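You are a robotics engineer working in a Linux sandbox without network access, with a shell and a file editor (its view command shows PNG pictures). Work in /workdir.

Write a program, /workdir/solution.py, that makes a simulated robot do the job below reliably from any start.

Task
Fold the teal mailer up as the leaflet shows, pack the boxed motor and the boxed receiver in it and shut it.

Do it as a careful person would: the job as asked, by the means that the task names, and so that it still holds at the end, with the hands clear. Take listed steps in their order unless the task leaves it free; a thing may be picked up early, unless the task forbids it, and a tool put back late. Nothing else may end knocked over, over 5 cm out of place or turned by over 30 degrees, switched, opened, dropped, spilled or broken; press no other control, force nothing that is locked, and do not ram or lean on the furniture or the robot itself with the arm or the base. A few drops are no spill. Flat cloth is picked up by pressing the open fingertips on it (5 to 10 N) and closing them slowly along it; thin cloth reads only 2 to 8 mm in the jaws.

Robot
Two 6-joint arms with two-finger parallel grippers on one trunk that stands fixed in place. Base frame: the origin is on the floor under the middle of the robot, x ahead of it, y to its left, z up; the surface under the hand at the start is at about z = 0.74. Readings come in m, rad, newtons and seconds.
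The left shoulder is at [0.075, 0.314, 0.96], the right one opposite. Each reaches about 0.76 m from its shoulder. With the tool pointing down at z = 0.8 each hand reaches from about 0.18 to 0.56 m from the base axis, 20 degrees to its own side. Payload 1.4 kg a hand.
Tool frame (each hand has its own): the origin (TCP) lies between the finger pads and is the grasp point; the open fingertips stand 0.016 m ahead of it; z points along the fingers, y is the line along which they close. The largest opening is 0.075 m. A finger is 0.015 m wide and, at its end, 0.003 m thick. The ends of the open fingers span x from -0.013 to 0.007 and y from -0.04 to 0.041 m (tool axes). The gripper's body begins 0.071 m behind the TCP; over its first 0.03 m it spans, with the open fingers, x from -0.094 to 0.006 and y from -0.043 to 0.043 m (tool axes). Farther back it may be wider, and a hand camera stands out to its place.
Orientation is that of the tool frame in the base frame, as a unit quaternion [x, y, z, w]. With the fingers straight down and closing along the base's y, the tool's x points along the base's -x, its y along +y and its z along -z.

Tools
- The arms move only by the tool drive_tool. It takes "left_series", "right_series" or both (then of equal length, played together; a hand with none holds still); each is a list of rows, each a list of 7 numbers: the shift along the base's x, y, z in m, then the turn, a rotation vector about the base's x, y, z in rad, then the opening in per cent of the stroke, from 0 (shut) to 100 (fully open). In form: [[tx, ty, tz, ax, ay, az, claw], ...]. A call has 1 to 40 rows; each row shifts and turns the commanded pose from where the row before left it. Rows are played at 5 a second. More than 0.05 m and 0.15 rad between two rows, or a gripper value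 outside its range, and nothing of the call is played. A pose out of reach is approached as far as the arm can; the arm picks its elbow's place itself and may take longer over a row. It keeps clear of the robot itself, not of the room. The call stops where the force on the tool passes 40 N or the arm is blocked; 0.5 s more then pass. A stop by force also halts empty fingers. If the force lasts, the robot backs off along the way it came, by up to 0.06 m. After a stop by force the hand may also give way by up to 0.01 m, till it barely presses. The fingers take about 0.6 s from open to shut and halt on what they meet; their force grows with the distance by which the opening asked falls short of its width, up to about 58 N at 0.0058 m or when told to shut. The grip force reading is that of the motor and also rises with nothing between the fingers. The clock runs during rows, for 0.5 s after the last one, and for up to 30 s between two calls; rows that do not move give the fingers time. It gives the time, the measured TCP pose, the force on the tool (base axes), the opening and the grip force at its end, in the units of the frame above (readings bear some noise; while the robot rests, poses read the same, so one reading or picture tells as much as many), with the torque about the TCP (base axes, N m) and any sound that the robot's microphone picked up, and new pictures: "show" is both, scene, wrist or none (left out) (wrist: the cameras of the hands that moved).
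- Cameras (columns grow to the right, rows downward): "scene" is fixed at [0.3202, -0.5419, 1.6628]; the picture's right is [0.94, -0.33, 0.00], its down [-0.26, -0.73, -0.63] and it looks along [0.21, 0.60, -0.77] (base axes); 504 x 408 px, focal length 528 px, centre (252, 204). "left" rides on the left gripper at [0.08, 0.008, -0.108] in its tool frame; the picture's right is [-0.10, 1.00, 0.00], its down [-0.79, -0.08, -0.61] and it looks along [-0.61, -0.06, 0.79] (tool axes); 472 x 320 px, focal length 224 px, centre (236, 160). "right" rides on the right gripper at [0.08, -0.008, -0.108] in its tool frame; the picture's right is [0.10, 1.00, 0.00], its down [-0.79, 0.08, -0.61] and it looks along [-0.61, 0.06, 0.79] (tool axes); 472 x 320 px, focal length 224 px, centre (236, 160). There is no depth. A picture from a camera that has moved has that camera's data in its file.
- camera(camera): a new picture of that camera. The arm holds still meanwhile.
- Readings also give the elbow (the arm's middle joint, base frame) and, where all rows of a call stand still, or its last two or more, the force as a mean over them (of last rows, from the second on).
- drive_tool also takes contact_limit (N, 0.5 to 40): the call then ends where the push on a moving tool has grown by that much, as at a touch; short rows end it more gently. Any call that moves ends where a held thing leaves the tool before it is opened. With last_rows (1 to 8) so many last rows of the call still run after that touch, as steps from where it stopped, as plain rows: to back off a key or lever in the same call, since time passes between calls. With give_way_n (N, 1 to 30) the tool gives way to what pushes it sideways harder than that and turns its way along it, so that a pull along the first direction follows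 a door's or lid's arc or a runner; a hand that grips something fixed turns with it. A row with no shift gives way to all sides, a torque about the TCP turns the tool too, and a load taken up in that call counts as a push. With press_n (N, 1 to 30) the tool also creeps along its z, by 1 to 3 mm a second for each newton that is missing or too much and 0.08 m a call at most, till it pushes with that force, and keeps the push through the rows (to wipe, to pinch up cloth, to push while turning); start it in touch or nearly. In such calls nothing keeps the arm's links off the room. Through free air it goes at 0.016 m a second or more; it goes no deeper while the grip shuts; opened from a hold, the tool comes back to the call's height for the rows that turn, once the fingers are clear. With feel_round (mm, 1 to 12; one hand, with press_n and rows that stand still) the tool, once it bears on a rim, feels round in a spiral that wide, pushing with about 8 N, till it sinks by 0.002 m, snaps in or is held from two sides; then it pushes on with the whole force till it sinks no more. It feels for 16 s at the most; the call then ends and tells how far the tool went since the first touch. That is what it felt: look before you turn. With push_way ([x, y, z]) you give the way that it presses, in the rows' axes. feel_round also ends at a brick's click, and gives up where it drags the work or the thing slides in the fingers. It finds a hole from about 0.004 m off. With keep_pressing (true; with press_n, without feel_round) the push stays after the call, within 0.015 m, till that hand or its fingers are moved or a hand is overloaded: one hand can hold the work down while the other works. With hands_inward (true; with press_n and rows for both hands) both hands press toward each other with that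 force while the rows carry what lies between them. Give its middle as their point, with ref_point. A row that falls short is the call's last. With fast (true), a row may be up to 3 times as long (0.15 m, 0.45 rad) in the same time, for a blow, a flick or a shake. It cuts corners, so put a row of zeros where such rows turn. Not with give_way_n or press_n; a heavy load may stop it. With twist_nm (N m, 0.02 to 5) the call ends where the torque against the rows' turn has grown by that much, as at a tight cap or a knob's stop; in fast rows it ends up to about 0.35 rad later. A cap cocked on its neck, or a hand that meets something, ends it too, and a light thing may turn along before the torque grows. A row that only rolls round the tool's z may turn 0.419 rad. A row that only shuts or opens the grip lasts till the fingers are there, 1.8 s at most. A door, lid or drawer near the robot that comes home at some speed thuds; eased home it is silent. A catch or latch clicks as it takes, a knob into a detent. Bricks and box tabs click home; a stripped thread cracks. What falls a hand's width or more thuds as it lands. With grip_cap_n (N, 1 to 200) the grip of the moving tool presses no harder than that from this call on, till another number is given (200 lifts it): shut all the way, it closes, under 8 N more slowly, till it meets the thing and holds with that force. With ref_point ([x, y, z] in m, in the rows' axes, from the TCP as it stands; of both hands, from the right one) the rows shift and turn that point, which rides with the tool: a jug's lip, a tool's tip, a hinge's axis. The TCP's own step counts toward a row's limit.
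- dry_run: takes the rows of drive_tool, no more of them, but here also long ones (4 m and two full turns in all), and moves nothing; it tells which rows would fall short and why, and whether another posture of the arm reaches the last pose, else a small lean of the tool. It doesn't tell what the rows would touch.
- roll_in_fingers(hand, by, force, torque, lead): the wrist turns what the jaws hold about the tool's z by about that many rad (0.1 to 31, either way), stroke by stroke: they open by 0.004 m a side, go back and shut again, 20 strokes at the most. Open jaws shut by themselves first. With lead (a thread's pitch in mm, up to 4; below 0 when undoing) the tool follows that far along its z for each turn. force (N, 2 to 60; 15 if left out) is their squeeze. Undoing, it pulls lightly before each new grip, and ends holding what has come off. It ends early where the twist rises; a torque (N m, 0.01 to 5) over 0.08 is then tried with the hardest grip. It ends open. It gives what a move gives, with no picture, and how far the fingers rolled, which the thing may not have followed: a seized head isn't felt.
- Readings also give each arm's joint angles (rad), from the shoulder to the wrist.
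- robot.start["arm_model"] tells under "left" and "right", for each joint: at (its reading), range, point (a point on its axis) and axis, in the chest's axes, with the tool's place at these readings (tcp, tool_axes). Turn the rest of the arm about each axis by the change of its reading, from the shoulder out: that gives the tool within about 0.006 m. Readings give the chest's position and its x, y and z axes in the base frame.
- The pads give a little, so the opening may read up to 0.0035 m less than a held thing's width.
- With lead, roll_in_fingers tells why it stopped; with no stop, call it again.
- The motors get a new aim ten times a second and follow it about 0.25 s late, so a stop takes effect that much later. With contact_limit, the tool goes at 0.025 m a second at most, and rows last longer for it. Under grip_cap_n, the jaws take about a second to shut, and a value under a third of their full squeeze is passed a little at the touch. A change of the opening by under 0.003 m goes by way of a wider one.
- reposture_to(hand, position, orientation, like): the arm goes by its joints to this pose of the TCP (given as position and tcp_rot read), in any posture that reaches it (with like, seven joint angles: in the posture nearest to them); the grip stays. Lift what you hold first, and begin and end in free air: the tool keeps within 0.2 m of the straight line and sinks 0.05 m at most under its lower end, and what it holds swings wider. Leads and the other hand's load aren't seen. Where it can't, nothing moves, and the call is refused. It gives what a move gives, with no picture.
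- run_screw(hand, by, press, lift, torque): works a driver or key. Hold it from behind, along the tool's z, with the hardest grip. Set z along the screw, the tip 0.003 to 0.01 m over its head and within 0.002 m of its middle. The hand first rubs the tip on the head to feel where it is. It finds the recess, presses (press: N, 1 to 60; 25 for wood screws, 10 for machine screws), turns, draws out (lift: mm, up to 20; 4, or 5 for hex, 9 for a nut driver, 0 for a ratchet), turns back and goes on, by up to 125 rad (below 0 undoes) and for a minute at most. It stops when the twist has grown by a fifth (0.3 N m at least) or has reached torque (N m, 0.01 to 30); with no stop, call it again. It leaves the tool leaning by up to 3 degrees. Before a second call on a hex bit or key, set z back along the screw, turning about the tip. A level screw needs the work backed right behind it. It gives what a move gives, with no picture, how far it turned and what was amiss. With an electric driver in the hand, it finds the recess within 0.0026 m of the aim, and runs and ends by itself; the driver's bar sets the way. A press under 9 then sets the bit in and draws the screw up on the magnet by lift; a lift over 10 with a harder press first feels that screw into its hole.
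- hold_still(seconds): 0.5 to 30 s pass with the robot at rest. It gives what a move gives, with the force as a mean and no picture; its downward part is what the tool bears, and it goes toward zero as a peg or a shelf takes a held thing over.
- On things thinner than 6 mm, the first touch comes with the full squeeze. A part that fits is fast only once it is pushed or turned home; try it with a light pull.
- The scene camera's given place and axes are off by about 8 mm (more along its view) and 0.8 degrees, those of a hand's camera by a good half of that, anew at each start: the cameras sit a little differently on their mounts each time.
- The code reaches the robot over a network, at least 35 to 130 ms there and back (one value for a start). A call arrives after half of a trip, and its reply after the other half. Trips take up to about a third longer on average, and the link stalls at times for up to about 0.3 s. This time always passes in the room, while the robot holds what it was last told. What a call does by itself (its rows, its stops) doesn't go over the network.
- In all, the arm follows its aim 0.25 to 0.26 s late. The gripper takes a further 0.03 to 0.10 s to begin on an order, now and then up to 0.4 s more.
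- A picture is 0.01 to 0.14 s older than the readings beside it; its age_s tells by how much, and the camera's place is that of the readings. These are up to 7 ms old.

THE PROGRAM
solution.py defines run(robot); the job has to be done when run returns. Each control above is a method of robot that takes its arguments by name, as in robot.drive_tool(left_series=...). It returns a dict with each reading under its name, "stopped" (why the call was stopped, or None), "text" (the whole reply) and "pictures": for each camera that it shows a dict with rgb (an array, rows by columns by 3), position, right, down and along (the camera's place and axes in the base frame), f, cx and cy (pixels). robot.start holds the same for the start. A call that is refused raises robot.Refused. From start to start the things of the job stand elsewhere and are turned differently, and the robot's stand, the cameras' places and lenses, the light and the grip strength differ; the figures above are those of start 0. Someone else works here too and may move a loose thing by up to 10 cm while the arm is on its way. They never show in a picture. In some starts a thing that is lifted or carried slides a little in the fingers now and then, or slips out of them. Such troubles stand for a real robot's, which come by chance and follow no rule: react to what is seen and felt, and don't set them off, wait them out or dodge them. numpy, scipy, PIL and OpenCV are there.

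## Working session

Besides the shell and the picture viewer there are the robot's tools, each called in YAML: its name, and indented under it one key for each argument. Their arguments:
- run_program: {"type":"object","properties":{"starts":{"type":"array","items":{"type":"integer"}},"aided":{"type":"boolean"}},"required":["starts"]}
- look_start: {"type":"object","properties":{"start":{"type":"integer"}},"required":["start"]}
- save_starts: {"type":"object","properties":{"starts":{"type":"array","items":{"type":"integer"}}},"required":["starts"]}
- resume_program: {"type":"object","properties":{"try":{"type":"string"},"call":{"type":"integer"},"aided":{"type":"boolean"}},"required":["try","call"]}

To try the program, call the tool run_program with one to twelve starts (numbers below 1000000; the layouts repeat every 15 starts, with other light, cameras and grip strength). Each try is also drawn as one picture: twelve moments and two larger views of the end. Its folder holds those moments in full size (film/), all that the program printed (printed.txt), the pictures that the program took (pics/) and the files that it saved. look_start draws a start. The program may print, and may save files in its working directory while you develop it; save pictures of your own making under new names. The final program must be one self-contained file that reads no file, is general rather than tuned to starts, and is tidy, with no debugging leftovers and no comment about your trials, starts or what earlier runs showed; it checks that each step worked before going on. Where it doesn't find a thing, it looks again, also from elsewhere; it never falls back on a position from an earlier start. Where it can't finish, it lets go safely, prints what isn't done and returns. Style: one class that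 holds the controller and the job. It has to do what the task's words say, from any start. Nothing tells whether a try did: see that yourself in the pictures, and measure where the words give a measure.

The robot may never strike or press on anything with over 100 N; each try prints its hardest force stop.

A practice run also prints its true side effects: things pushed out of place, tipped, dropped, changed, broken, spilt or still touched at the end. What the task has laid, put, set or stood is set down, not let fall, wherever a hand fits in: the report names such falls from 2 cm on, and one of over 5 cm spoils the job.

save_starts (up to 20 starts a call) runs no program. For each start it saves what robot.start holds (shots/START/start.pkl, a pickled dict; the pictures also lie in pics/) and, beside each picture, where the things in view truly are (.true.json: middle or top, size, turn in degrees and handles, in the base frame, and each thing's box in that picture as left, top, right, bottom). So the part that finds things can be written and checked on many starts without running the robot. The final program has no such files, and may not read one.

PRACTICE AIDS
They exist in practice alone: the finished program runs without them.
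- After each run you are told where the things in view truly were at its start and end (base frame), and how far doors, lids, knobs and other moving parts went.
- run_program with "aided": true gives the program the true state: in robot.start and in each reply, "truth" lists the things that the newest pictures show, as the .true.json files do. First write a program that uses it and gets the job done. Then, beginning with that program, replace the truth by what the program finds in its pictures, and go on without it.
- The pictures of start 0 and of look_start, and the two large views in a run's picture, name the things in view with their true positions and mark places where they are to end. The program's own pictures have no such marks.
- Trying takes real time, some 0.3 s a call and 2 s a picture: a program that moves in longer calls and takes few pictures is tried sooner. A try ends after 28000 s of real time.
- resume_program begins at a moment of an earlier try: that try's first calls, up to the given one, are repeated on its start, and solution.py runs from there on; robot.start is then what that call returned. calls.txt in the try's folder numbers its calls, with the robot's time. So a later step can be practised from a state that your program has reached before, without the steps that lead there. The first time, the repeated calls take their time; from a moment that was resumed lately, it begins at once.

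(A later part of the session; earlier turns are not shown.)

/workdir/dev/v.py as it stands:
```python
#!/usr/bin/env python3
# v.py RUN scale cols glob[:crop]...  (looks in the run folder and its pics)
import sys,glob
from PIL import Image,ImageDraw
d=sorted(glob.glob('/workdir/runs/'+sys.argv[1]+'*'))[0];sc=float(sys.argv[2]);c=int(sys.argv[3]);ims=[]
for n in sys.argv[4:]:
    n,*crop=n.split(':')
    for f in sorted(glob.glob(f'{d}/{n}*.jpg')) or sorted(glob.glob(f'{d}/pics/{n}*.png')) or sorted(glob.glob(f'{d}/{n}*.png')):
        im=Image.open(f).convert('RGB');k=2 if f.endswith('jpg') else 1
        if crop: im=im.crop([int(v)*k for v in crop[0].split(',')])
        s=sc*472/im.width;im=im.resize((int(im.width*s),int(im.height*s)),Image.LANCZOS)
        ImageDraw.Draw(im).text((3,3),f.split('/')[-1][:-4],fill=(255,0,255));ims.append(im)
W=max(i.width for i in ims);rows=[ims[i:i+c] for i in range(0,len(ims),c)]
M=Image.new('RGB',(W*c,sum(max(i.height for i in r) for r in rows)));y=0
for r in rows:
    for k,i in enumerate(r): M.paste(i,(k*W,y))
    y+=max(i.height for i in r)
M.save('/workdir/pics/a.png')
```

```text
truly, parts that move: teal mailer right inner wall turns from 90 (shut) to 0 (open) degrees: -0 at the start, -0 to 105.2 on the way, 90.1 at the end; teal mailer right wall top turns from 90 (shut) to 0 (open) degrees: -0 at the start, -0 to 92.7 on the way, 89.2 at the end; teal mailer right back ear turns from 90 (shut) to 0 (open) degrees: 0 at the start, 0 to 149.1 on the way, 89.3 at the end; teal mailer right outer wall turns from 90 (shut) to 0 (open) degrees: -0 at the start, -0 to 90.5 on the way, 89.5 at the end; teal mailer right lid wing turns from 90 (shut) to 0 (open) degrees: 0 at the start, 0 to 146.4 on the way, 88.9 at the end; teal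 mailer left lid wing turns from 90 (shut) to 0 (open) degrees: 0 at the start, 0 to 149.7 on the way, 89 at the end; teal mailer right front ear turns from 90 (shut) to 0 (open) degrees: -0 at the start, -7.8 to 156.6 on the way, 89.4 at the end; teal mailer tuck flap turns from 90 (shut) to 0 (open) degrees: -0 at the start, -3.5 to 102.8 on the way, 86 at the end
The mailer is folded, packed and shut.

start 314: the program ran to its end; ended at 977 s after 437 calls; force stops 0; side effects: none; picture: runs/117_start314/film.png
truly, at the start (base frame, m): teal mailer middle [0.452, -0.05, 0.741], turned -70.0 degrees; boxed motor middle [0.419, 0.248, 0.75], turned 100.0 degrees; teal mailer inside top [0.456, -0.049, 0.743], turned -70.0 degrees; boxed receiver middle [0.444, -0.355, 0.748], turned 108.0 degrees; stubby aerial middle [0.368, 0.51, 0.761], turned -90.0 degrees; pink drone battery middle [0.37, 0.42, 0.753], turned -93.0 degrees; teal mailer right front ear middle [0.42, -0.168, 0.741], turned to -0.0 degrees (shut 90.0, open 0.0); teal mailer front wall middle [0.384, -0.075, 0.741], turned to 0.0 degrees (shut 90.0, open 0.0); purple thumb nut middle [0.368, 0.563, 0.748], turned -90.0 degrees; teal mailer right outer wall middle [0.492, -0.155, 0.741], turned to -0.0 degrees (shut 90.0, open 0.0); teal mailer right wall top middle [0.503, -0.185, 0.741], turned to -0.0 degrees (shut 90.0, open 0.0); teal mailer right inner wall middle [0.514, -0.214, 0.741], turned to -0.0 degrees (shut 90.0, open 0.0); teal mailer left front ear middle [0.351, 0.018, 0.741], turned to -0.0 degrees (shut 90.0, open 0.0); teal mailer right back ear middle [0.554, -0.118, 0.741], turned to 0.0 degrees (shut 90.0, open 0.0); yellow push-on propeller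 middle [0.498, 0.408, 0.748], turned -39.0 degrees; teal mailer back wall middle [0.521, -0.024, 0.741], turned to -0.0 degrees (shut 90.0, open 0.0)
truly, at the end (base frame, m): teal mailer right wall top middle [0.401, -0.087, 0.799], turned to 87.3 degrees (shut 90.0, open 0.0); teal mailer left wall top middle [0.39, 0.073, 0.799], turned to 88.1 degrees (shut 90.0, open 0.0); teal mailer right outer wall middle [0.401, -0.091, 0.77], turned to 89.5 degrees (shut 90.0, open 0.0); teal mailer right lid wing middle [0.404, -0.078, 0.776], turned to 91.5 degrees (shut 90.0, open 0.0); teal mailer right inner wall middle [0.401, -0.084, 0.771], turned to 92.0 degrees (shut 90.0, open 0.0); teal mailer left lid wing middle [0.394, 0.065, 0.776], turned to 88.9 degrees (shut 90.0, open 0.0); teal mailer left outer wall middle [0.389, 0.076, 0.77], turned to 89.5 degrees (shut 90.0, open 0.0); teal mailer left inner wall middle [0.39, 0.069, 0.771], turned to 91.1 degrees (shut 90.0, open 0.0); teal mailer lid middle [0.398, -0.007, 0.796], turned to 93.4 degrees (shut 90.0, open 0.0); teal mailer back wall middle [0.44, -0.004, 0.77], turned to 89.2 degrees (shut 90.0, open 0.0); teal mailer front wall middle [0.352, -0.01, 0.77], turned to 91.3 degrees (shut 90.0, open 0.0); pink drone battery middle [0.37, 0.42, 0.753], turned -93.0 degrees; guard post middle [0.44, -0.515, 0.784], turned -90.0 degrees; red thumb nut middle [0.366, -0.503, 0.747], turned -90.0 degrees; stubby aerial middle [0.368, 0.51, 0.761], turned -90.0 degrees; leaflet middle [0.844, -0.039, 0.873], turned -93.0 degrees
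truly, parts that move: teal mailer right front ear turns from 90 (shut) to 0 (open) degrees: -0 at the start, -6.7 to 156.3 on the way, 89.4 at the end; teal mailer front wall turns from 90 (shut) to 0 (open) degrees: 0 at the start, 0 to 138 on the way, 91.3 at the end; teal mailer right outer wall turns from 90 (shut) to 0 (open) degrees: -0 at the start, -0.1 to 90.5 on the way, 89.5 at the end; teal mailer right wall top turns from 90 (shut) to 0 (open) degrees: -0 at the start, -0 to 91.2 on the way, 87.3 at the end; teal mailer right inner wall turns from 90 (shut) to 0 (open) degrees: -0 at the start, -0 to 108.9 on the way, 92 at the end; teal mailer left front ear turns from 90 (shut) to 0 (open) degrees: -0 at the start, -6.7 to 157.9 on the way, 89.4 at the end; teal mailer right back ear turns from 90 (shut) to 0 (open) degrees: 0 at the start, 0 to 146.2 on the way, 89.3 at the end; teal mailer back wall turns from 90 (shut) to 0 (open) degrees: -0 at the start, -0 to 98.8 on the way, 89.2 at the end
The mailer is folded, packed and shut.
```

```bash
cd /workdir; cp solution.py dev/final_117.py; cp -r src dev/src_117
ls runs/117_start304/pics/*.png | sed 's/.*\///' | tr '\n' ' '; echo; ls runs/117_start300/pics/*.png | sed 's/.*\///;s/.png//' | tr '\n' ' '; grep -v "drive_tool$\|camera$\|hold_still$" runs/117_start300/calls.txt | head; cat runs/117_start304/pics/$(ls runs/117_start304/pics | grep json | tail -1)
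```

```text
000_left.png 000_right.png 000_scene.png 002_scene.png 003_right.png 004_left.png 006_right.png 007_left.png 009_right.png 010_left.png 013_right.png 014_left.png 017_right.png 018_left.png 020_right.png 021_left.png 022_scene.png 024_scene.png 025_right.png 026_left.png 028_scene.png 029_right.png 030_left.png 032_left.png 035_left.png 037_left.png 040_left.png 042_left.png 045_left.png 047_left.png 050_left.png 052_left.png 055_left.png 057_left.png 060_left.png 062_left.png 065_left.png 
000_left 000_right 000_scene 002_scene 003_right 004_left 006_right 007_left 010_right 011_left 013_right 014_left 017_right 018_left 020_right 021_left 022_scene 024_scene 025_right 026_left 028_scene 029_right 030_left 032_left 035_left 049_left 052_right 054_scene 055_right 056_left 083_right 084_left 086_right 087_left 090_right 091_left 093_right 094_left 097_right 098_left 100_right 101_left 104_right 105_left 106_scene 111_right 118_right 131_right 147_right 148_left 159_right 160_left 171_right 172_left 186_right 194_right 201_right 202_left 213_right 214_left 216_right 217_left 218_scene 230_right 245_right 246_left 257_right 258_left 271_right 276_right 277_left 279_right 280_left 281_scene 206 412.2 s reposture_to
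207 413.0 s reposture_to
251 507.6 s reposture_to
252 508.4 s reposture_to
{"position": [0.4806, 0.3127, 0.8868], "right": [0.9296, -0.3573, 0.0896], "down": [-0.2672, -0.4866, 0.8318], "along": [-0.2536, -0.7972, -0.5478], "f": 223.9, "cx": 236.0, "cy": 160.0, "age_s": 0.113}
```

```bash
cd /workdir; cat src/6_walls.py
```

```text
    # ---- Front and back walls, and their ears ----

    def tipped(self, y, degrees):
        """The mailer's frame when it is tipped about a line on the table; above 0 its lid rises."""
        return self.mailer() @ hinge(X, Y * y, np.radians(degrees))

    def tip_up(self, side, x, degrees):
        """Tip the mailer's front up by pressing the leaning back wall down. Gives the way back."""
        def presser(share, gap=0):
            place = carry(self.lie(side, 'back', self.angle('back') - share * degrees), (x, 90, CARD + 3 + gap))
            return self.at(side, place, attitude(14, 45, 85))

        self.move({side: [presser(0, 40), presser(0, 8)]})
        self.move({side: [presser(share) for share in np.linspace(0, 1, 6)]}, 6)
        return [presser(.5), presser(0, 5), presser(0, 40)]

    def lift_back_ear(self):
        """Pry up the right ear of the back wall."""
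        self.hold(LEFT, (10, 20, CARD), attitude(35, 70, 10), 16)
        self.pry(RIGHT, 'back ear', (119, 68, 0), X, attitude(8, 90, 0, -18), 48, 5 + (0, -1, 1)[self.tries % 3])
        self.note(RIGHT, 'back ear', 11)
        self.move({RIGHT: [self.at(RIGHT, (160, 72, 45), attitude(48, 90, 0, 5), 24)]})
        self.look(RIGHT)
        self.let_go(LEFT, 30)

    def start_back_wall(self):
        """Take the raised ear between the fingers, and lift the back wall by it."""
        axes = attitude(48, 90, 0, 5)
        above = axes[:, 1] * np.sign(axes[2, 1]) * 13

        def scoop(x, z, push=0):
            return self.at(RIGHT, (x, 72, z) + above, axes, 24, -push * X)

        def grip(degrees, opening, back=0):
            self.expect('back', degrees, 5)
            place = carry(self.lie(RIGHT, 'back ear', 42), (97, 72, CARD / 2))
            tool = turn(X, degrees) @ axes
            return self.at(RIGHT, place - back * tool[:, 2], tool, opening)

        self.move({RIGHT: [self.at(RIGHT, (160, 72, 45), axes, 24)]})
        self.hold(LEFT, (-30, 15, CARD), attitude(48, 0, 90), 17)
        self.move({RIGHT: [scoop(140, 22), scoop(126, 4)]})
        self.move({RIGHT: [scoop(102, 3, 1.5)]}, 4)
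        self.move({RIGHT: [grip(0, 10), grip(0, 0)]}, 3)
        self.move({RIGHT: [grip(degrees, 0) for degrees in (10, 20, 30, 40)]}, 5)
        self.move({RIGHT: [grip(20, 0), grip(20, 20), grip(20, 20, 45)]}, 6)
        self.note(RIGHT, 'back ear', 21)
        self.expect('back', 15, 6)
        self.look(RIGHT)
        self.let_go(LEFT, 30)

    def raise_back_wall(self):
        """Reach under the lid and swing it over, so that the back wall folds beyond upright."""
        def poker(degrees, force, gap=0):
            angles = [np.interp(degrees, (15, 60, 90, 120), column)
                      for column in zip((55, 70, 0), (55, 85, 0), (52, 95, 0), (50, 100, 15))]
            self.expect('back', degrees, 8)
            self.expect('lid', force * 7, 4)
            return self.against(RIGHT, 'tuck', (np.interp(degrees, (50, 100), (54, 40)), 198), attitude(*angles),
                                force * np.array([0, -.3, 1]), gap)

        start = self.angle('back')
        under = poker(start, 0, 5)
        self.hold(LEFT, (-30, 15, CARD), attitude(48, 0, 90), 17)
        self.move({RIGHT: [self.shifted(RIGHT, under, (80, -40, 60)), self.shifted(RIGHT, under, (30, -3, 12))]})
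        self.move({RIGHT: [under]}, 6)
        self.move({RIGHT: [poker(degrees, 1.5) for degrees in np.linspace(start + 5, 112, 10)]}, 10)
        self.wait(.5 + 4 * self.tries)
        self.log('poked', self.peek(RIGHT))  #D
        self.move({RIGHT: [poker(*step) for step in [(100, 1.2), (85, .8), (70, .4), (60, 0)]]}, 15)
        self.move({RIGHT: [self.shifted(RIGHT, poker(60, 0), (45, 0, 35)),
                           self.at(RIGHT, (150, 50, 200), attitude(40, 80, 10)),
                           self.at(RIGHT, (190, -20, 130), attitude(35, 70, 20))]})
        self.expect('back', 50, 10)
        self.expect('lid', 8, 5)
        self.let_go(LEFT, 40)
        self.move({LEFT: [self.at(LEFT, (60, 10, 110), attitude(25, 55, 60))]})
        self.look(RIGHT, LEFT)

    def raise_front_wall(self):
        """Tip the mailer, pinch its front wall, and fold that up while bringing the mailer down again."""
        def grip(tip, slope, opening=0, back=0, down=0):
            return self.pinch(RIGHT, 'front', slope - tip, (35, -80), axes, opening, back,
                              origin=self.tipped(44.5, -tip), push=turn(X, tip) @ Z * -down)

        tip, axes = self.angle('back') - 3, attitude(90, 0, 90, -15)
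        release = self.tip_up(LEFT, 50, tip)
        self.move({RIGHT: [grip(tip, tip, 50, 70)]})
        self.log('tipped', self.peek(RIGHT, 0))  #D
        self.move({RIGHT: [grip(tip, tip, 50), grip(tip, tip, 25), grip(tip, tip)]}, 8)
        self.require(self.arms[RIGHT].width > 1.2, 'the fingers missed the front wall')
        self.move({LEFT: release + [self.at(LEFT, (140, 40, 130), attitude(25, 70, 45))]}, 20)
        self.log('pinched', self.arms[RIGHT].width, self.peek(LEFT))  #D
        self.move({RIGHT: [grip(tip * (1 - share), tip + (62 - tip) * min(1, 2 * share), down=3)
                           for share in (.25, .5, .75, 1)]}, 8)
        self.log('down', self.peek(LEFT))  #D
        self.move({RIGHT: [grip(0, slope, down=6) for slope in np.linspace(70, 112, 5)]}, 8)
        self.log('most', self.peek(LEFT))  #D
        self.move({RIGHT: [grip(0, 90, down=3), grip(0, 70, down=1), grip(0, 58),
                           grip(0, 58, 30), grip(0, 58, 30, 60)]}, 12)
        self.expect('front', 56, 8)
        self.look(RIGHT, LEFT, shift=8)

    def crease_front_wall(self):
        """Fold the front wall as far as it goes and hold it there, so that it springs back to near upright."""
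        def poker(degrees, force=0, gap=0):
            self.expect('front', degrees, 8)
            return self.against(RIGHT, 'front', (48, -88), attitude(32, 25, 75, -12), force * Z, gap)

        behind = poker(self.angle('front'), gap=6)
        self.move({LEFT: [self.at(LEFT, (75, 15, 100), attitude(35, 75, 45))]})
        self.hold(LEFT, (30, 25, CARD), attitude(35, 75, 45), 18)
        self.move({RIGHT: [self.shifted(RIGHT, behind, (15, -20, 40)), behind]}, 15)
        self.move({RIGHT: [poker(degrees, 3) for degrees in range(75, 126, 12)]
                   + [poker(132, 4), poker(141, 6 + 1.5 * self.tries)]}, 6)
        self.log('creased', self.peek(LEFT))  #D
        self.wait(12)
        self.move({RIGHT: [poker(degrees, (degrees - 80) / 25) for degrees in range(125, 79, -15)]
                   + [poker(76, gap=6), self.shifted(RIGHT, poker(76, gap=6), (15, -15, 50))]}, 10)
        self.expect('front', 83, 8)
        self.let_go(LEFT, 80)
        self.look(RIGHT, LEFT, shift=8)

    def fold_ear(self, side, wall):
        """Fold an ear nearly flat and hold it there, so that it springs back to square."""
        name, rest = wall + ' ear', self.angle(wall)
        first, last = {'front': [(108, -66, 40, 92, -25, -8)] * 2,
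                       'back': [(109, 78, 55, 102, -5, -21), (109, 72, 55, 90, -15, -25)]}[wall]
        start = self.angle((name, side))

        def poker(degrees, force=0, gap=0):
            self.note(side, name, degrees)
            self.expect(wall, rest + (wall == 'back') * force * 6 * np.cos(np.radians(degrees)), 3)
            x, y, *angles = np.add(first, np.clip(degrees / 45, 0, 1) * np.subtract(last, first))
            return self.against(side, name, (x, y), attitude(*angles), force * Z, gap)

        behind = poker(start, gap=5)
        self.move({side: [self.shifted(side, behind, (60, -10, 50)), self.shifted(side, behind, (32, 0, 6))]})
        self.move({side: [behind]}, 6)
        self.move({side: [poker(degrees, 1.8) for degrees in np.linspace(start + 8, 152, 12)]}, 6)
        self.wait(10)
        self.move({side: [poker(130, 1.1), poker(108, .5), poker(90), poker(82, gap=6)]}, 10)
        self.move({side: [self.shifted(side, poker(82, gap=6), (45, -5, 30))]})
        self.note(side, name, 88)
        self.look(side)

    def pin(self, side, tipped=0):
        """Hold the mailer's floor down for the other hand, after bringing it back from being tipped."""
        def finger(degrees, height, shift=(0, 0, 0), lean=.33, force=0):
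            place = carry(np.linalg.inv(self.mailer()) @ self.tipped(44.5, -degrees), (20, 2, height))
            return self.at(side, place + shift, turn(X, -lean * degrees) @ attitude(14, 60, 0), push=-force * Z)

        self.move({side: [finger(tipped, 9, (12, .6 * tipped - 8, 75), 0), finger(tipped, 17)]})
        self.move({side: [finger(degrees, 8) for degrees in np.linspace(tipped, 0, 4)[:4 if tipped else 1]]
                   + [finger(0, 4.5), finger(0, 4.5, force=16)]}, 6)

    def stand_by(self, side):
        """Take a hand to where it is clear of the mailer and sees it."""
        self.move({side: [self.at(side, (190, -20, 130), attitude(30, 70, 20), origin=self.square_frame(self.state))]})

    def fold_ears(self, side):
        """Fold both ears of one side, while the other hand holds the front wall."""
        self.slide_mailer(self.target)
        rest = self.angle('front')
        self.stand_by(side)
        self.hold_front_wall(-side)
        for wall in ('front', 'back'):
            if self.angle((wall + ' ear', side)) < 75:
                self.fold_ear(side, wall)
        self.release(-side, -44.5, 89 - rest)
        self.expect('front', rest, 5)
        self.inspect()

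    def hold_front_wall(self, side, degrees=89):
        """Take the front wall between the fingers, stand it upright and press it down on the table."""
        def grip(degrees, opening=0, back=0, down=0):
            self.expect('front', degrees, 3)
            return self.pinch(side, 'front', degrees, (38, -80), axes, opening, back, push=-down * Z)

        rest, axes = self.angle('front'), attitude(90, 0, 90, -40)
        self.move({side: [grip(rest, 30, 80), grip(rest, 30, 40)]})
        self.move({side: [grip(rest, 30), grip(rest, 12), grip(rest, 0), grip(rest, 0)]}, 10)
        self.move({side: [grip(degrees, down=3), grip(degrees, down=12)]}, 5)
```

```bash
cd /workdir; python3 dev/v.py 117_start300 1.0 4 171_right 172_left 186_right 194_right 201_right 202_left 213_right 218_scene 230_right 245_right 257_right 271_right; sed -n '160,208p' runs/117_start300/calls.txt | awk '{printf "%s %s %s; ", $1,$2,substr($4,1,4)}'
```

```text
160 306.9 driv; 161 308.3 driv; 162 308.5 came; 163 317.7 driv; 164 319.4 driv; 165 321.6 driv; 166 323.7 driv; 167 326.8 driv; 168 326.9 came; 169 327.1 came; 170 330.6 driv; 171 333.9 driv; 172 336.8 driv; 173 338.3 driv; 174 342.8 driv; 175 343.9 driv; 176 345.7 driv; 177 347.8 driv; 178 351.0 driv; 179 351.1 came; 180 351.3 came; 181 354.9 driv; 182 355.0 came; 183 355.2 came; 184 355.3 came; 185 359.3 driv; 186 362.9 driv; 187 365.6 driv; 188 367.5 driv; 189 370.5 driv; 190 372.6 driv; 191 377.6 driv; 192 388.3 hold; 193 390.6 driv; 194 392.0 driv; 195 392.1 came; 196 395.4 driv; 197 397.5 driv; 198 398.6 driv; 199 399.6 driv; 200 401.8 driv; 201 404.5 driv; 202 405.8 driv; 203 406.8 driv; 204 409.1 driv; 205 411.3 driv; 206 412.2 repo; 207 413.0 repo; 208 416.1 driv; 
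```

View /workdir/pics/a.png

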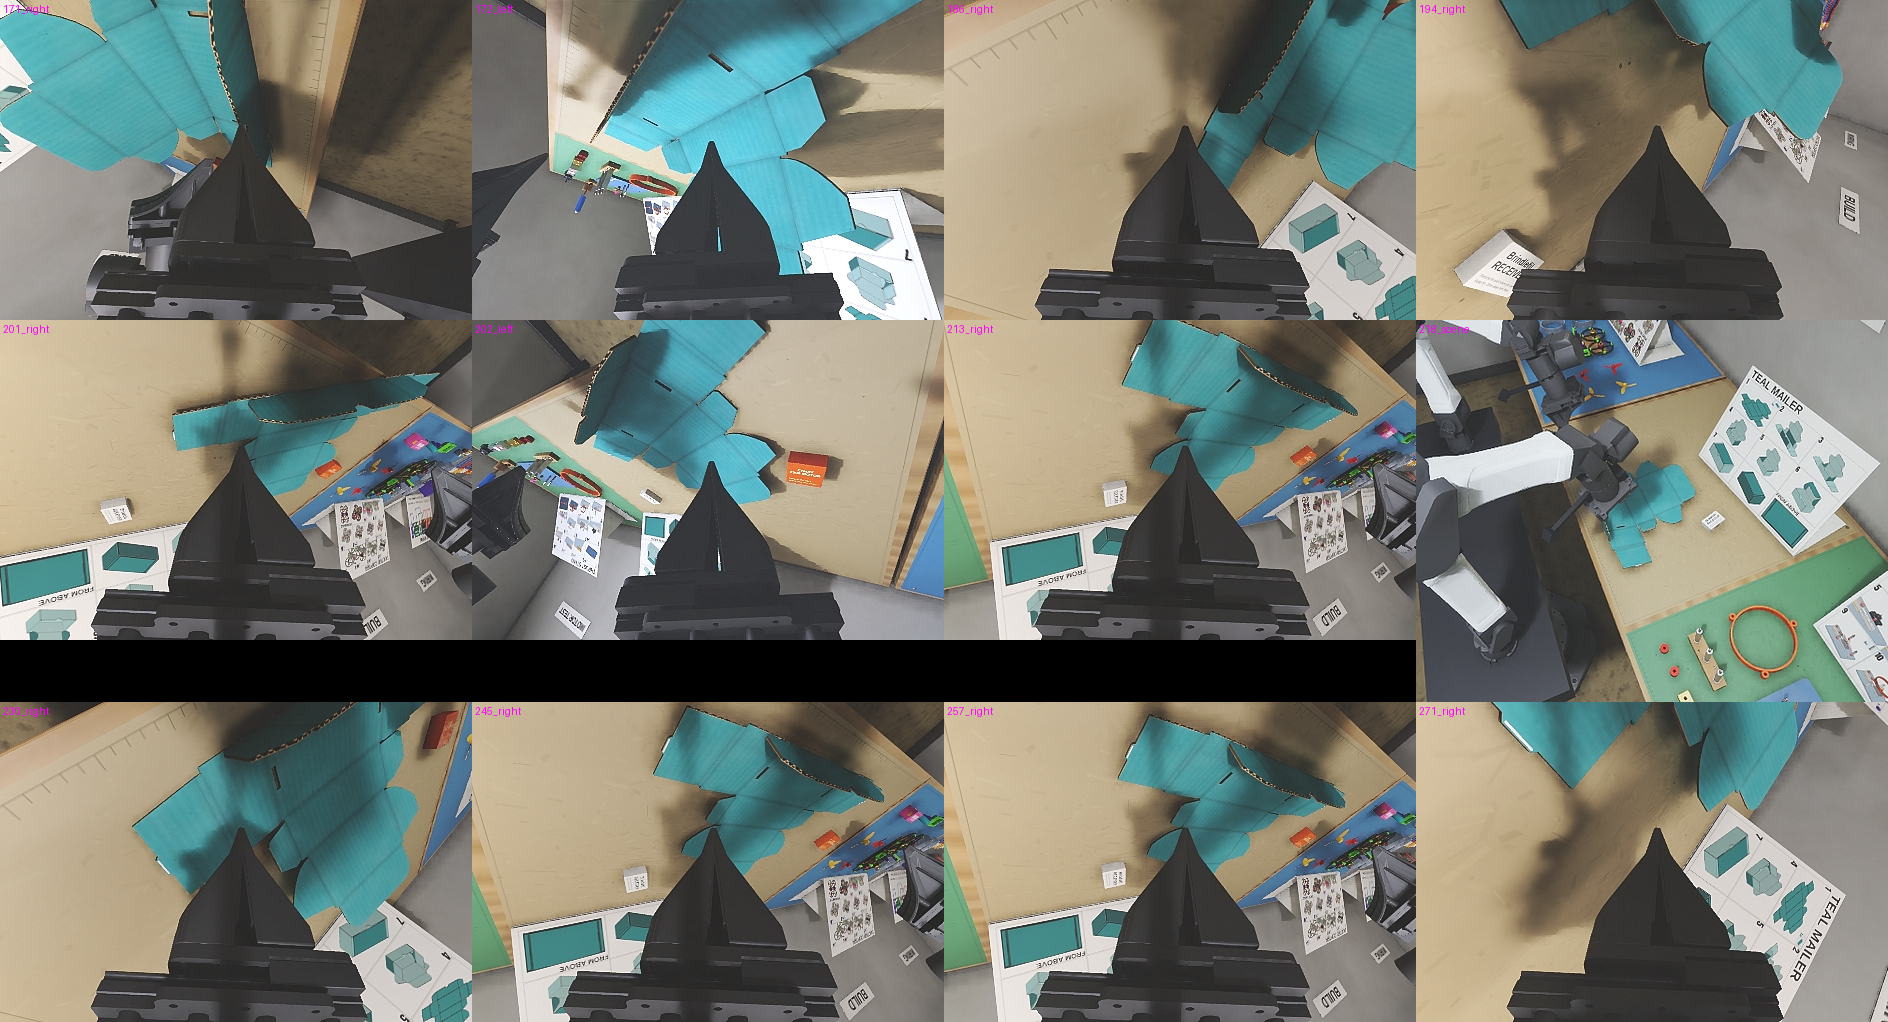

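```bash
cd /workdir; grep -n "LOOK\|TRY" runs/116_start90/log.txt | sed -n '8,22p' | cut -c1-150; python3 dev/v.py 117_start300 1.0 4 147_right 148_left 159_right 160_left 171_right 172_left; cp pics/a.png /tmp/t/a1.png; ls runs/117_start300/film; sed -n '138,160p' runs/117_start300/calls.txt | awk '{printf "%s %s %s; ", $1,$2,substr($4,1,4)}'
```

```text
37:134 TRY raise the back wall 0 margin 6.1
43:149 LOOK [1, -1] 0.85/303 [412.6   4.8] -86.8 d [2.4 1.7] front=55(56) back=48 lid=14(11) Rbe=22(20)
44:149 TRY raise the front wall 0 margin 20.3
46:160 LOOK [1, -1] 0.96/365 [413.2   3.7] -86.7 d [ 0.7 -1.1] front=82(82) back=46(47) lid=12(11) Rbe=22(20)
47:160 TRY stand the front wall upright 0 margin 0.6
49:171 LOOK [1] 0.91/266 [413.8   4.3] -87.2 d [0.5 0.5] front=89(89) back=46(47) lid=12 Rfe=95(94) Rbe=22(20)
50:178 LOOK [1] 0.92/209 [413.7   3.9] -87.0 d [-0.  -0.4] front=89(89) back=38(39) lid=12 Rfe=95(94) Rbe=90(88)
51:184 LOOK [1, -1] 0.92/569 [413.1   4.6] -87.1 d [-0.6  0.7] front=81 back=39 lid=12 Rfe=96(94) Rbe=90(88)
52:184 TRY fold the right ears in 0 margin 14.8
53:195 LOOK [-1] 0.85/281 [413.4   5.3] -87.0 d [0.3 0.6] front=89(89) back=39(40) lid=12 Rfe=96(94) Rbe=90(88) Lfe=89~8(94)
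54:202 LOOK [-1] 0.91/217 [413.1   5.3] -87.3 d [-0.3  0.1] front=89(89) back=39(41) lid=12 Rfe=96(94) Rbe=90(87) Lfe=89~8(94) Lbe=91(88)
55:208 LOOK [1, -1] 0.91/536 [412.5   4. ] -87.1 d [-0.6 -1.3] front=80 back=40 lid=12 Rfe=96(94) Rbe=89(87) Lfe=94~3(94) Lbe=91(88)
56:208 TRY fold the left ears in 0 margin 15.8
59:222 LOOK [1, -1] 0.79/360 [412.9   6.5] -85.2 d [0.4 2.4] front=80(80) back=40(42) lid=12(10) Rfe=96(93) Rbe=89(87) Ro=39(40) Lfe=93(94) Lbe=91(88)
60:226 LOOK [1, -1] 0.87/526 [413.3   8. ] -85.0 d [0.4 1.6] front=79 back=41 lid=12 Rfe=96(93) Rbe=89(87) Ro=39(40) Lfe=94(94) Lbe=90(88)
00_0s.png
01_18s.png
02_37s.png
03_69s.png
04_91s.png
05_110s.png
06_142s.png
07_177s.png
08_236s.png
09_343s.png
10_420s.png
11_509s.png
138 219.2 driv; 139 223.3 driv; 140 235.9 hold; 141 240.0 driv; 142 243.8 driv; 143 243.9 came; 144 244.1 came; 145 247.8 driv; 146 250.7 driv; 147 253.1 driv; 148 259.3 driv; 149 262.4 driv; 150 264.2 driv; 151 269.3 driv; 152 280.0 hold; 153 282.2 driv; 154 283.7 driv; 155 283.8 came; 156 286.9 driv; 157 288.8 driv; 158 294.0 driv; 159 304.6 hold; 160 306.9 driv; 
```

```bash
cd /workdir; python3 dev/v.py 117_start304 1.0 3 024_scene 026_left 032_left 035_left 037_left 040_left
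```

```text
(no output)
```

View /workdir/pics/a.png

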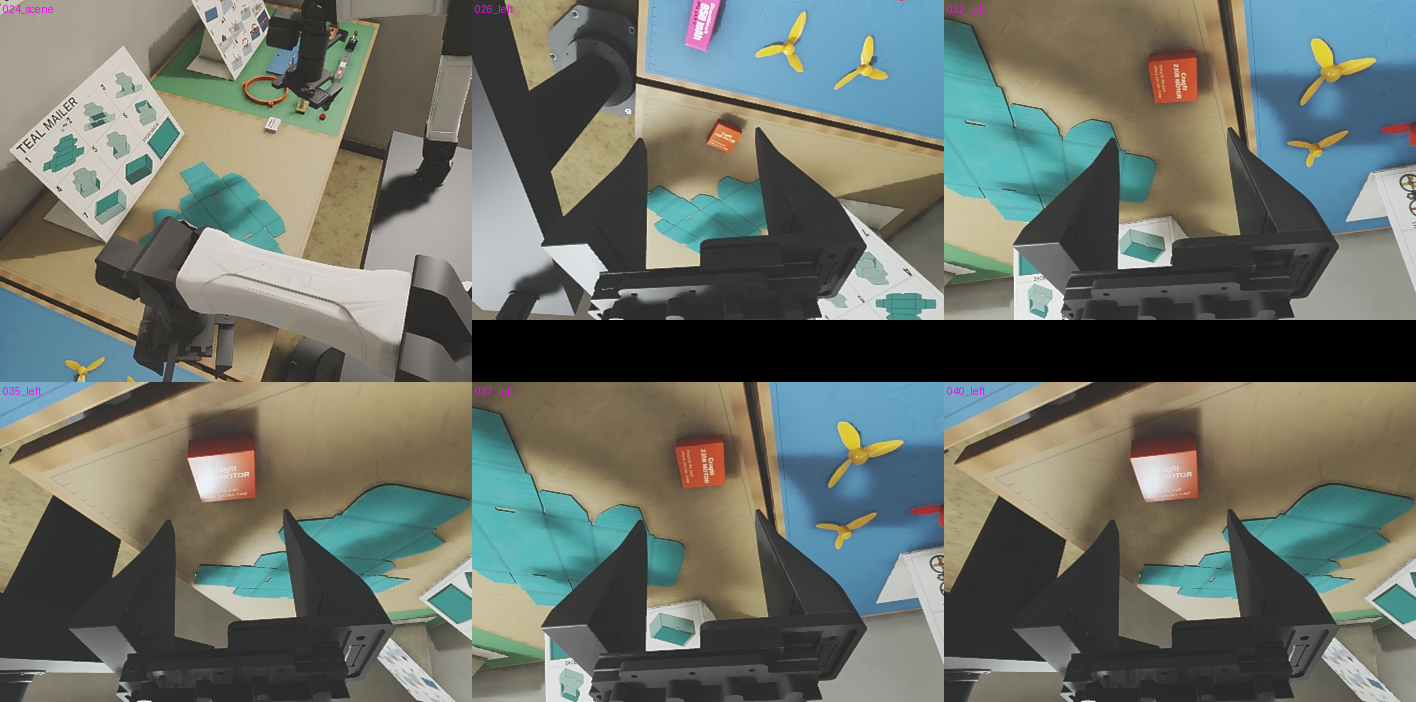

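```bash
cd /workdir; cat dev/bx2.py; sed -n '1,/def locate/p' src/2_see.py
```

```text
#!/usr/bin/env python3
"bx2.py name: true/false scores on saved starts and saved box views"
import os;os.environ['OMP_NUM_THREADS']=os.environ['OPENBLAS_NUM_THREADS']='1'
from bx import *
import json
from multiprocessing import Pool
cv2.setNumThreads(1)
name=sys.argv[1]
def rate(job,views,t,middle,half,tag):
    out=[]
    for v in views:
        c=np.array(t['centre'])*1e3;p=job.project(v,c+np.array([(x,y,0) for x in(-28,28) for y in (-28,28)]))
        vis=(job.sample(v.hidden,p,1)==0).all()
        fd=job.spot_box(v,name,middle,half)
        good=[(s,q) for s,q in fd if np.linalg.norm(q[:2]-c[:2])<45];bad=[(s,q) for s,q in fd if np.linalg.norm(q[:2]-c[:2])>=45]
        s,q=(good+[(0,np.zeros(3))])[0];b,r=(bad+[(0,np.zeros(3))])[0]
        crop=lambda w:cv2.getRectSubPix(np.uint8(v.rgb[...,::-1].copy()),(90,90),tuple(np.clip(job.project(v,np.r_[w[:2],755]),0,(471,319))))
        out.append((tag,v.side,vis,s,b,G['wrap'](np.degrees(q[2])-t['yaw'],90 if name=='motor' else 180),r[:2].round(),crop(c),crop(r)))
    return out
def one(f):
    if 'shots' in f:
        st=pickle.load(open(f+'/start.pkl','rb'))
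        class Rb:
            start=st
            def camera(s,camera): return st
        job=MJ(Rb());T={}
        for g in glob.glob(f+'/pics/*.true.json'):
            d=json.load(open(g));T.update({t['name']:t for t in (d['things'] if isinstance(d,dict) else d)})
        t=T.get('boxed '+name)
        return rate(job,[job.take(s) for s in (0,1,-1)],t,np.array([470,0]),520,f[-3:]) if t else []
    views,n,middle,half,t,score=loadb(f)
    return rate(j,views,t,middle,half,f[23:].replace('/box_','-')[:7]) if n==name else []
R=sum(Pool(2).map(one,sorted(glob.glob('/workdir/shots/2??'))+sorted(glob.glob('/workdir/runs/*/box_*.pkl')),2),[])
V=[r for r in R if r[2]];s=np.array([r[3] for r in V]);b=np.array([r[4] for r in R])
print(len(V),'true pct',np.percentile(s,[2,5,10,25,50]).round(2),'false pct',np.percentile(b,[50,90,97,100]).round(2),'yaw err',np.percentile([abs(r[5]) for r in V if r[3]>.6],[50,90,100]).round(1))
ims=[]
for r,k in [(r,7) for r in sorted(V,key=lambda r:r[3])[:12]]+[(r,8) for r in sorted(R,key=lambda r:-r[4])[:12]]:
    im=cv2.resize(r[k],None,fx=1.3,fy=1.3);cv2.putText(im,f'{r[0]} {r[1]} {r[k-4]:.2f}',(1,10),0,.38,(255,0,255));ims.append(im)
cv2.imwrite('/workdir/pics/a.png',np.vstack([np.hstack(ims[:12]),np.hstack(ims[12:])]))
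    # ---- The mailer's model ----

    def build_blank(self):
        """A map of the flat blank's panels, and points along their edges."""
        self.panel_map = np.zeros((720, 840), np.uint8)
        points, normals, owners = [], [], []
        for index, (_, _, _, outline) in enumerate(BLANK.values()):
            outline = np.array(outline, float)
            cv2.fillPoly(self.panel_map, [np.int32(((outline + (210, 110)) * 2 - .5) * 8)], index + 1, shift=3)
            for start, end in zip(outline, np.roll(outline, -1, 0)):
                length = np.linalg.norm(end - start)
                count = int(length / 4)
                points += [start + (end - start) * (k + .5) / count for k in range(count)]
                normals += [np.array([end[1] - start[1], start[0] - end[0], 0]) / length] * count
                owners += [index] * count
        self.edge_points, self.edge_normals, self.edge_owners = map(np.array, (points, normals, owners))
        self.edge_is_cut = self.panel_at(self.edge_points + self.edge_normals[:, :2]) == 0
        self.edge_points -= CREASE_INSET * self.edge_normals[:, :2] * ~self.edge_is_cut[:, None]
        self.rides_on = np.eye(len(PANELS), dtype=bool)
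        for index, (parent, *_) in enumerate(BLANK.values()):
            if parent:
                self.rides_on[index] |= self.rides_on[PANELS.index(parent)]

    def panel_at(self, points):
        cells = np.clip((points + (210, 110)) * 2, 0, (839, 719)).astype(int)
        return self.panel_map[cells[..., 1], cells[..., 0]]

    def mailer(self, state=None):
        """The state holds the mailer's x, y and yaw, then the angle of each crease."""
        x, y, yaw = (self.state if state is None else state)[:3]
        return frame(spin(Z * yaw), (x, y, TABLE))

    def angle(self, panel):
        return np.degrees(self.state[2 + PANELS.index(panel)])

    def doubt(self, panel):
        """By how many degrees a crease may stand off its noted angle."""
        return np.degrees(np.sqrt(np.diag(self.spread)[2 + PANELS.index(panel)]))

    def expect(self, panel, degrees, doubt):
        """Note where a crease should now stand, give or take `doubt` degrees."""
        index = 2 + PANELS.index(panel)
        self.state[index] = np.radians(degrees)
        self.spread[index], self.spread[:, index] = 0, 0
        self.spread[index, index] = np.radians(doubt) ** 2

    def panel_frames(self, state):
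        """For each panel: where its flat coordinates lie, its crease's axis and a point on that."""
        frames, axes, pivots = [self.mailer(state)], [Z], [self.mailer(state)[:3, 3]]
        for (parent, away, crease, _), angle in zip(list(BLANK.values())[1:], state[3:]):
            held_by, axis, pivot = frames[PANELS.index(parent)], cross(away, Z), away * crease + Z * CARD / 2
            frames.append(held_by @ hinge(axis, pivot, angle))
            axes.append(held_by[:3, :3] @ axis)
            pivots.append(carry(held_by, pivot))
        return np.array(frames), np.array(axes), np.array(pivots)

    def depths(self, frames, eye, targets):
        """Where the rays from the eye meet each panel, as a share of the way to their targets."""
        result = np.full((len(frames), len(targets)), np.inf)
        for index, pose in enumerate(frames):
            start, rays = (eye - pose[:3, 3]) @ pose[:3, :3], (targets - eye) @ pose[:3, :3]
            for face in (0, CARD):
                share = (face - start[2]) / np.where(np.abs(rays[:, 2]) < 1e-6, 1e-6, rays[:, 2])
                hit = (share > 0) & (self.panel_at(start[:2] + rays[:, :2] * share[:, None]) == index + 1)
                result[index, hit] = np.minimum(result[index, hit], share[hit])
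        return result

    # ---- Pictures ----

    @staticmethod
    def given_camera(picture):
        axes = np.array([picture[key] for key in ('right', 'down', 'along')]).T
        return frame(Rotation.from_matrix(axes).as_matrix(), np.array(picture['position']) * 1e3)

    def wrist_camera(self, arm, tip, errors):
        return tip @ nudge(arm.mount, errors[22:])

    def take(self, side):
        """A view from a hand's camera or from the scene camera."""
        name = HANDS.get(side, 'scene')
        reply = self.robot.camera(camera=name)
        picture = reply['pictures'][name]
        self.calls += 1  #D
        self.keep_truth(reply)  #D
        view = SimpleNamespace(side=side, rgb=picture['rgb'].astype(np.float32), focal=picture['f'],
                               centre=np.array([picture['cx'], picture['cy']]) - .5)
        if side != SCENE:
            arm = self.arms[side]
            arm.local = np.zeros(6)
            tip = self.true_pose(arm, arm.joints)
            view.joints, view.pivot = arm.joints, tip[:3, 3]
            view.camera, view.doubt = self.wrist_camera(arm, tip, arm.errors), np.r_[[1.2] * 3, [.004] * 3]
        else:
            given = self.given_camera(picture)
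            view.pivot = given[:3, 3]
            view.camera, view.doubt = nudge(given, self.scene_error), np.r_[[1] * 3, [.001] * 3]
        view.twist = np.zeros(6)
        view.hidden = self.robot_mask(view)
        self.tint_view(view)
        return view

    @staticmethod
    def tint_view(view):
        """Work out how teal each pixel of a view is."""
        red, green, blue = np.moveaxis(view.rgb, 2, 0)
        view.tint, haze = green - red, .8 * min(np.percentile(green + red, .5), 100)
        view.teal = (np.clip((view.tint / (np.maximum(green + red - haze, 0) + 16) - .08) / .16, 0, 1)
                     * np.clip((.14 - np.abs((blue - green) / (blue + green + 10) + .01)) / .04, 0, 1))
        view.evidence = (2 * view.teal - 1) * (1 - view.hidden)

    @staticmethod
    def camera_of(view):
        pivot = frame(place=view.pivot)
        return nudge(pivot, view.twist) @ np.linalg.inv(pivot) @ view.camera

    def project(self, view, points):
        local = carry(np.linalg.inv(self.camera_of(view)), points)
        return view.centre + view.focal * local[..., :2] / np.maximum(local[..., 2:], 5)

    @staticmethod
    def hand_shape(width):
        """Convex pieces of a hand, by their corners in the tip's frame."""
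        def block(*spans):
            return np.stack(np.meshgrid(*spans), -1).reshape(-1, 3)
        pieces = [block((-102, 7), (-47, 47), (-102, -76)), block((-74, -14), (-30, 30), (-215, -100)),
                  block((-100, 7), (-28 - width / 2, 28 + width / 2), (-80, -72))]
        for sign in (1, -1):
            cuts = [block((least, 6), sign * (width / 2 + np.array([0, thick])), [-behind])
                    for behind, least, thick in FINGER]
            pieces += [np.vstack(pair) for pair in zip(cuts, cuts[1:])]
        return pieces + [block((-15, 75), (-13, 13), (-144, -134)), block((72, 106), (-20, 20), (-152, -120))]

    def robot_mask(self, view):
        """The part of a picture that the robot may cover."""
        mask = np.zeros(view.rgb.shape[:2], np.uint8)
        cube = np.stack(np.meshgrid(*[(-1, 1)] * 3), -1).reshape(-1, 3)
        to_camera = np.linalg.inv(view.camera)
        for side, arm in self.arms.items():
            tip = self.true_pose(arm, arm.joints)
            pieces = [carry(tip, piece) for piece in self.hand_shape(arm.width)]
            if side == view.side:
                pieces = pieces[:-2]
            else:
                points = self.chain(arm, arm.joints)[1]
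                pieces += [np.vstack([a + 36 * cube, b + 36 * cube]) for a, b in zip(points, points[1:])]
            for piece in pieces:
                piece = piece[carry(to_camera, piece)[:, 2] > 10]
                if len(piece) > 2:
                    pixels = np.clip(self.project(view, piece), -3000, 3000).astype(np.int32)
                    cv2.fillConvexPoly(mask, cv2.convexHull(pixels), 1)
        return cv2.dilate(mask, np.ones((7, 7), np.uint8))

    @staticmethod
    def sample(image, pixels, outside=0):
        return map_coordinates(image, [pixels[..., 1], pixels[..., 0]], order=1, cval=outside)

    def visible_edges(self, view, state, carrier=0):
        """The edge points that should show in a view as a step from teal to another colour."""
        frames, axes, pivots = self.panel_frames(state)
        eye = self.camera_of(view)[:3, 3]
        poses = frames[self.edge_owners]
        upper = np.einsum('ni,ni->n', eye - poses[:, :3, 3], poses[:, :3, 2]) > CARD / 2
        points = np.einsum('nij,nj->ni', poses[:, :3, :3], np.c_[self.edge_points, CARD * upper]) + poses[:, :3, 3]
        normals = np.einsum('nij,nj->ni', poses[:, :3, :3], self.edge_normals)
        pixels = self.project(view, points)
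        keep = np.flatnonzero((self.sample(view.hidden, pixels, 1) == 0) & self.rides_on[self.edge_owners, carrier])
        points, normals, pixels, faces = points[keep], normals[keep], pixels[keep], poses[keep, :3, 2]
        along = self.project(view, points + cross(faces, normals)) - pixels
        across = along[:, ::-1] * (1, -1) / np.maximum(np.linalg.norm(along, axis=1), 1e-6)[:, None]
        zoom = np.einsum('ni,ni->n', self.project(view, points + normals) - pixels, across)
        across *= np.sign(zoom)[:, None]
        back = points + faces * np.where(upper[keep], -CARD, CARD)[:, None]
        rim = np.einsum('ni,ni->n', self.project(view, back) - pixels, across)
        distance = np.linalg.norm(points - eye, axis=1)
        camera = self.camera_of(view)
        outward = across @ camera[:3, :2].T * (distance / view.focal)[:, None]
        inside, outside = np.split(self.depths(frames, eye, np.vstack(
            [points - 1.5 * outward, points + (2 + np.maximum(rim, 0))[:, None] * outward])), 2, axis=1)
        owners = self.edge_owners[keep]
        own = inside[owners, np.arange(len(keep))]
        cut = self.edge_is_cut[keep]
        usable = (np.isfinite(own) & (inside.min(0) > own - 1 / distance) & (np.abs(zoom) > .1)
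                  & np.where(cut, (rim > 1.2) & (outside.min(0) > 1) | np.isinf(outside.min(0)),
                             (rim < 0) & np.isinf(outside.min(0))))
        return SimpleNamespace(points=points[usable], pixels=pixels[usable], across=across[usable],
                               owners=owners[usable], axes=axes, pivots=pivots)

    def find_steps(self, view, edges, reach):
        """For each edge point, how far off the nearest clear step lies and how clear it is."""
        span = int(min(30, 2.5 * reach.max() + 2))
        offsets = np.arange(-span - 2, span + 2.1, .5)
        line = edges.pixels[:, None] + edges.across[:, None] * offsets[:, None]
        teal, tint = self.sample(view.teal, line, np.nan), self.sample(view.tint, line)
        teal[self.sample(view.hidden, line) > 0] = np.nan
        step = np.nan_to_num(np.minimum(teal[:, :-8], teal[:, 1:-7] + .3) - np.minimum(teal[:, 6:-2], teal[:, 8:]))
        step *= np.clip((tint[:, 3:-5] - tint[:, 5:-3]) / (.25 * np.abs(tint[:, :-8]) + 3), 0, 2) / 4 + .5
        rows = np.arange(len(step))
        best = np.argmax(step * np.exp(-.5 * (offsets[4:-4] / (1.5 * reach[:, None] + 1.5)) ** 2), axis=1)
        window = np.minimum.accumulate(tint[rows[:, None], best[:, None] + np.arange(9)][:, 1:], axis=1)
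        share = (window - window[:, -1:]) / (window[:, :1] - window[:, -1:] + 1e-3)
        return offsets[best] + .25 + share.sum(1) / 2, np.clip((step[rows, best] - .2) / .4, 0, 1)

    def edge_slopes(self, view, edges):
        """How each edge point moves across its edge with the state and with the camera."""
        camera = self.camera_of(view)
        local = carry(np.linalg.inv(camera), edges.points)
        pull = np.c_[edges.across, -np.einsum('ni,ni->n', edges.across, local[:, :2]) / local[:, 2]]
        pull = pull * (view.focal / local[:, 2:]) @ camera[:3, :3].T
        swing = cross(edges.axes, edges.points[:, None] - edges.pivots)
        by_state = np.c_[pull[:, :2], np.einsum('nki,ni->nk', swing, pull) * self.rides_on[edges.owners]]
        return by_state, -np.c_[pull, cross(edges.points - view.pivot, pull)]

    def fit(self, views, state, spread, widths=(12, 8, 5, 3, 2, 1.2, .8, .8)):
        """Fit the model's edges to the views. Gives the state, its spread and the share of edges found."""
        size = len(state)
        prior = np.diag(np.r_[np.zeros(size), np.concatenate([view.doubt ** 2 for view in views])])
        prior[:size, :size] = spread
        mean = np.r_[state, np.zeros(6 * len(views))]
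        guess = np.r_[state, np.concatenate([view.twist for view in views])]
        for width in widths:
            matrix = np.linalg.inv(prior)
            vector = matrix @ (mean - guess)
            found, sought = np.zeros((2, len(PANELS)))
            for number, view in enumerate(views):
                edges = view.edges = self.visible_edges(view, guess[:size])
                if not len(edges.points):
                    continue
                slopes = np.zeros((len(edges.points), len(guess)))
                slopes[:, :size], slopes[:, size + 6 * number:][:, :6] = self.edge_slopes(view, edges)
                reach = np.clip(np.sqrt(np.einsum('ni,ij,nj->n', slopes, prior, slopes)), .8, width)
                misses, clear = self.find_steps(view, edges, reach)
                weights = clear / (1 + (misses / reach) ** 2) ** 2 / (reach + .4) ** 2
                matrix += slopes.T @ (slopes * weights[:, None])
                vector += slopes.T @ (weights * misses)
                view.hits = (clear > .3) & (np.abs(misses) < 1.5)
                found += np.bincount(edges.owners, view.hits, len(PANELS))
                sought += np.bincount(edges.owners, minlength=len(PANELS))
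            guess = guess + np.linalg.solve(matrix, vector)
            for view, twist in zip(views, guess[size:].reshape(-1, 6)):
                view.twist = twist
        return SimpleNamespace(state=guess[:size], spread=np.linalg.inv(matrix)[:size, :size], found=found,
                               sought=sought, share=found.sum() / max(sought.sum(), 30),
                               certainty=matrix[size:, size:], twists=[view.twist for view in views])

    def silhouette(self, view, state):
        """The pixels of a view that the mailer covers in this state."""
        mask = np.zeros(view.teal.shape, np.uint8)
        to_camera = np.linalg.inv(self.camera_of(view))
        for pose, (*_, outline) in zip(self.panel_frames(state)[0], BLANK.values()):
            points = carry(pose, np.c_[outline, np.full(len(outline), CARD / 2)])
            points = points[carry(to_camera, points)[:, 2] > 10]
            if len(points) > 2:
                cv2.fillPoly(mask, [np.int32(np.clip(self.project(view, points), -3000, 3000) * 8)], 1, shift=3)
        return mask

    def from_above(self, view, image, middle, half, cell, height=CARD):
        """An image redrawn as a map of the table about `middle`, rows along x and columns along y."""
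        ticks = np.arange(-half, half + 1, cell)
        grid = np.stack(np.meshgrid(middle[0] + ticks, middle[1] + ticks, [TABLE + height], indexing='ij'), -1)
        pixels = self.project(view, grid[:, :, 0]).astype(np.float32)
        return cv2.remap(image.astype(np.float32), pixels[..., 0], pixels[..., 1], cv2.INTER_LINEAR)

    def search(self, views, state, half, yaws):
        """The state with the place and yaw at which the flat blank best covers the teal in the views."""
        cell, size = 4, 252
        evidence = sum(self.from_above(view, view.evidence, state, half + size, cell) for view in views)
        ticks = np.arange(-size, size + 1, cell)
        grid = np.stack(np.meshgrid(ticks, ticks, indexing='ij'), -1)
        best = (-np.inf, state)
        for yaw in state[2] + np.radians(yaws):
            shape = np.float32(self.panel_at(grid @ spin(Z * yaw)[:2, :2]) > 0)
            score = cv2.matchTemplate(evidence, shape, cv2.TM_CCORR)
            place = state[:2] + np.array(np.unravel_index(np.argmax(score), score.shape)) * cell - half
            best = max(best, (score.max(), np.r_[place, yaw, state[3:]]), key=lambda pair: pair[0])
        return best[1]

    def cover(self, views, state):
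        """How well the mailer in this state covers the teal in the views, and nothing else."""
        return sum(cv2.sumElems(view.evidence * self.silhouette(view, state))[0] for view in views) / 80

    def support(self, views, state, carrier=0):
        """The same, together with how many edges of a panel and of those it carries show where they should."""
        total = self.cover(views, state)
        for view in views:
            edges = self.visible_edges(view, state, carrier)
            if len(edges.points):
                misses, clear = self.find_steps(view, edges, np.full(len(edges.points), 2))
                total += np.sum(clear * np.exp(-(misses / 3) ** 2) - .3)
        return total

    def slide_onto_teal(self, views, state):
        """The state shifted and turned for as long as that covers more teal."""
        steps = [np.r_[step, np.zeros(len(state) - 3)] / np.r_[1, 1, 130, np.ones(len(state) - 3)]
                 for step in np.ndindex(3, 3, 3) for step in [np.subtract(step, 1)] if np.abs(step).sum() < 3]
        for size in (45, 45, 22, 22, 11, 11, 5, 5):
            state = max((state + size * step for step in steps), key=partial(self.cover, views))
        return state

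    def locate(self, views, state, spread):
```

save_starts:
  starts: [300,304]

```text
shots/300: start.pkl, pics/000_scene.true.json, pics/000_right.true.json, pics/000_left.true.json
shots/304: start.pkl, pics/000_scene.true.json, pics/000_right.true.json, pics/000_left.true.json
```

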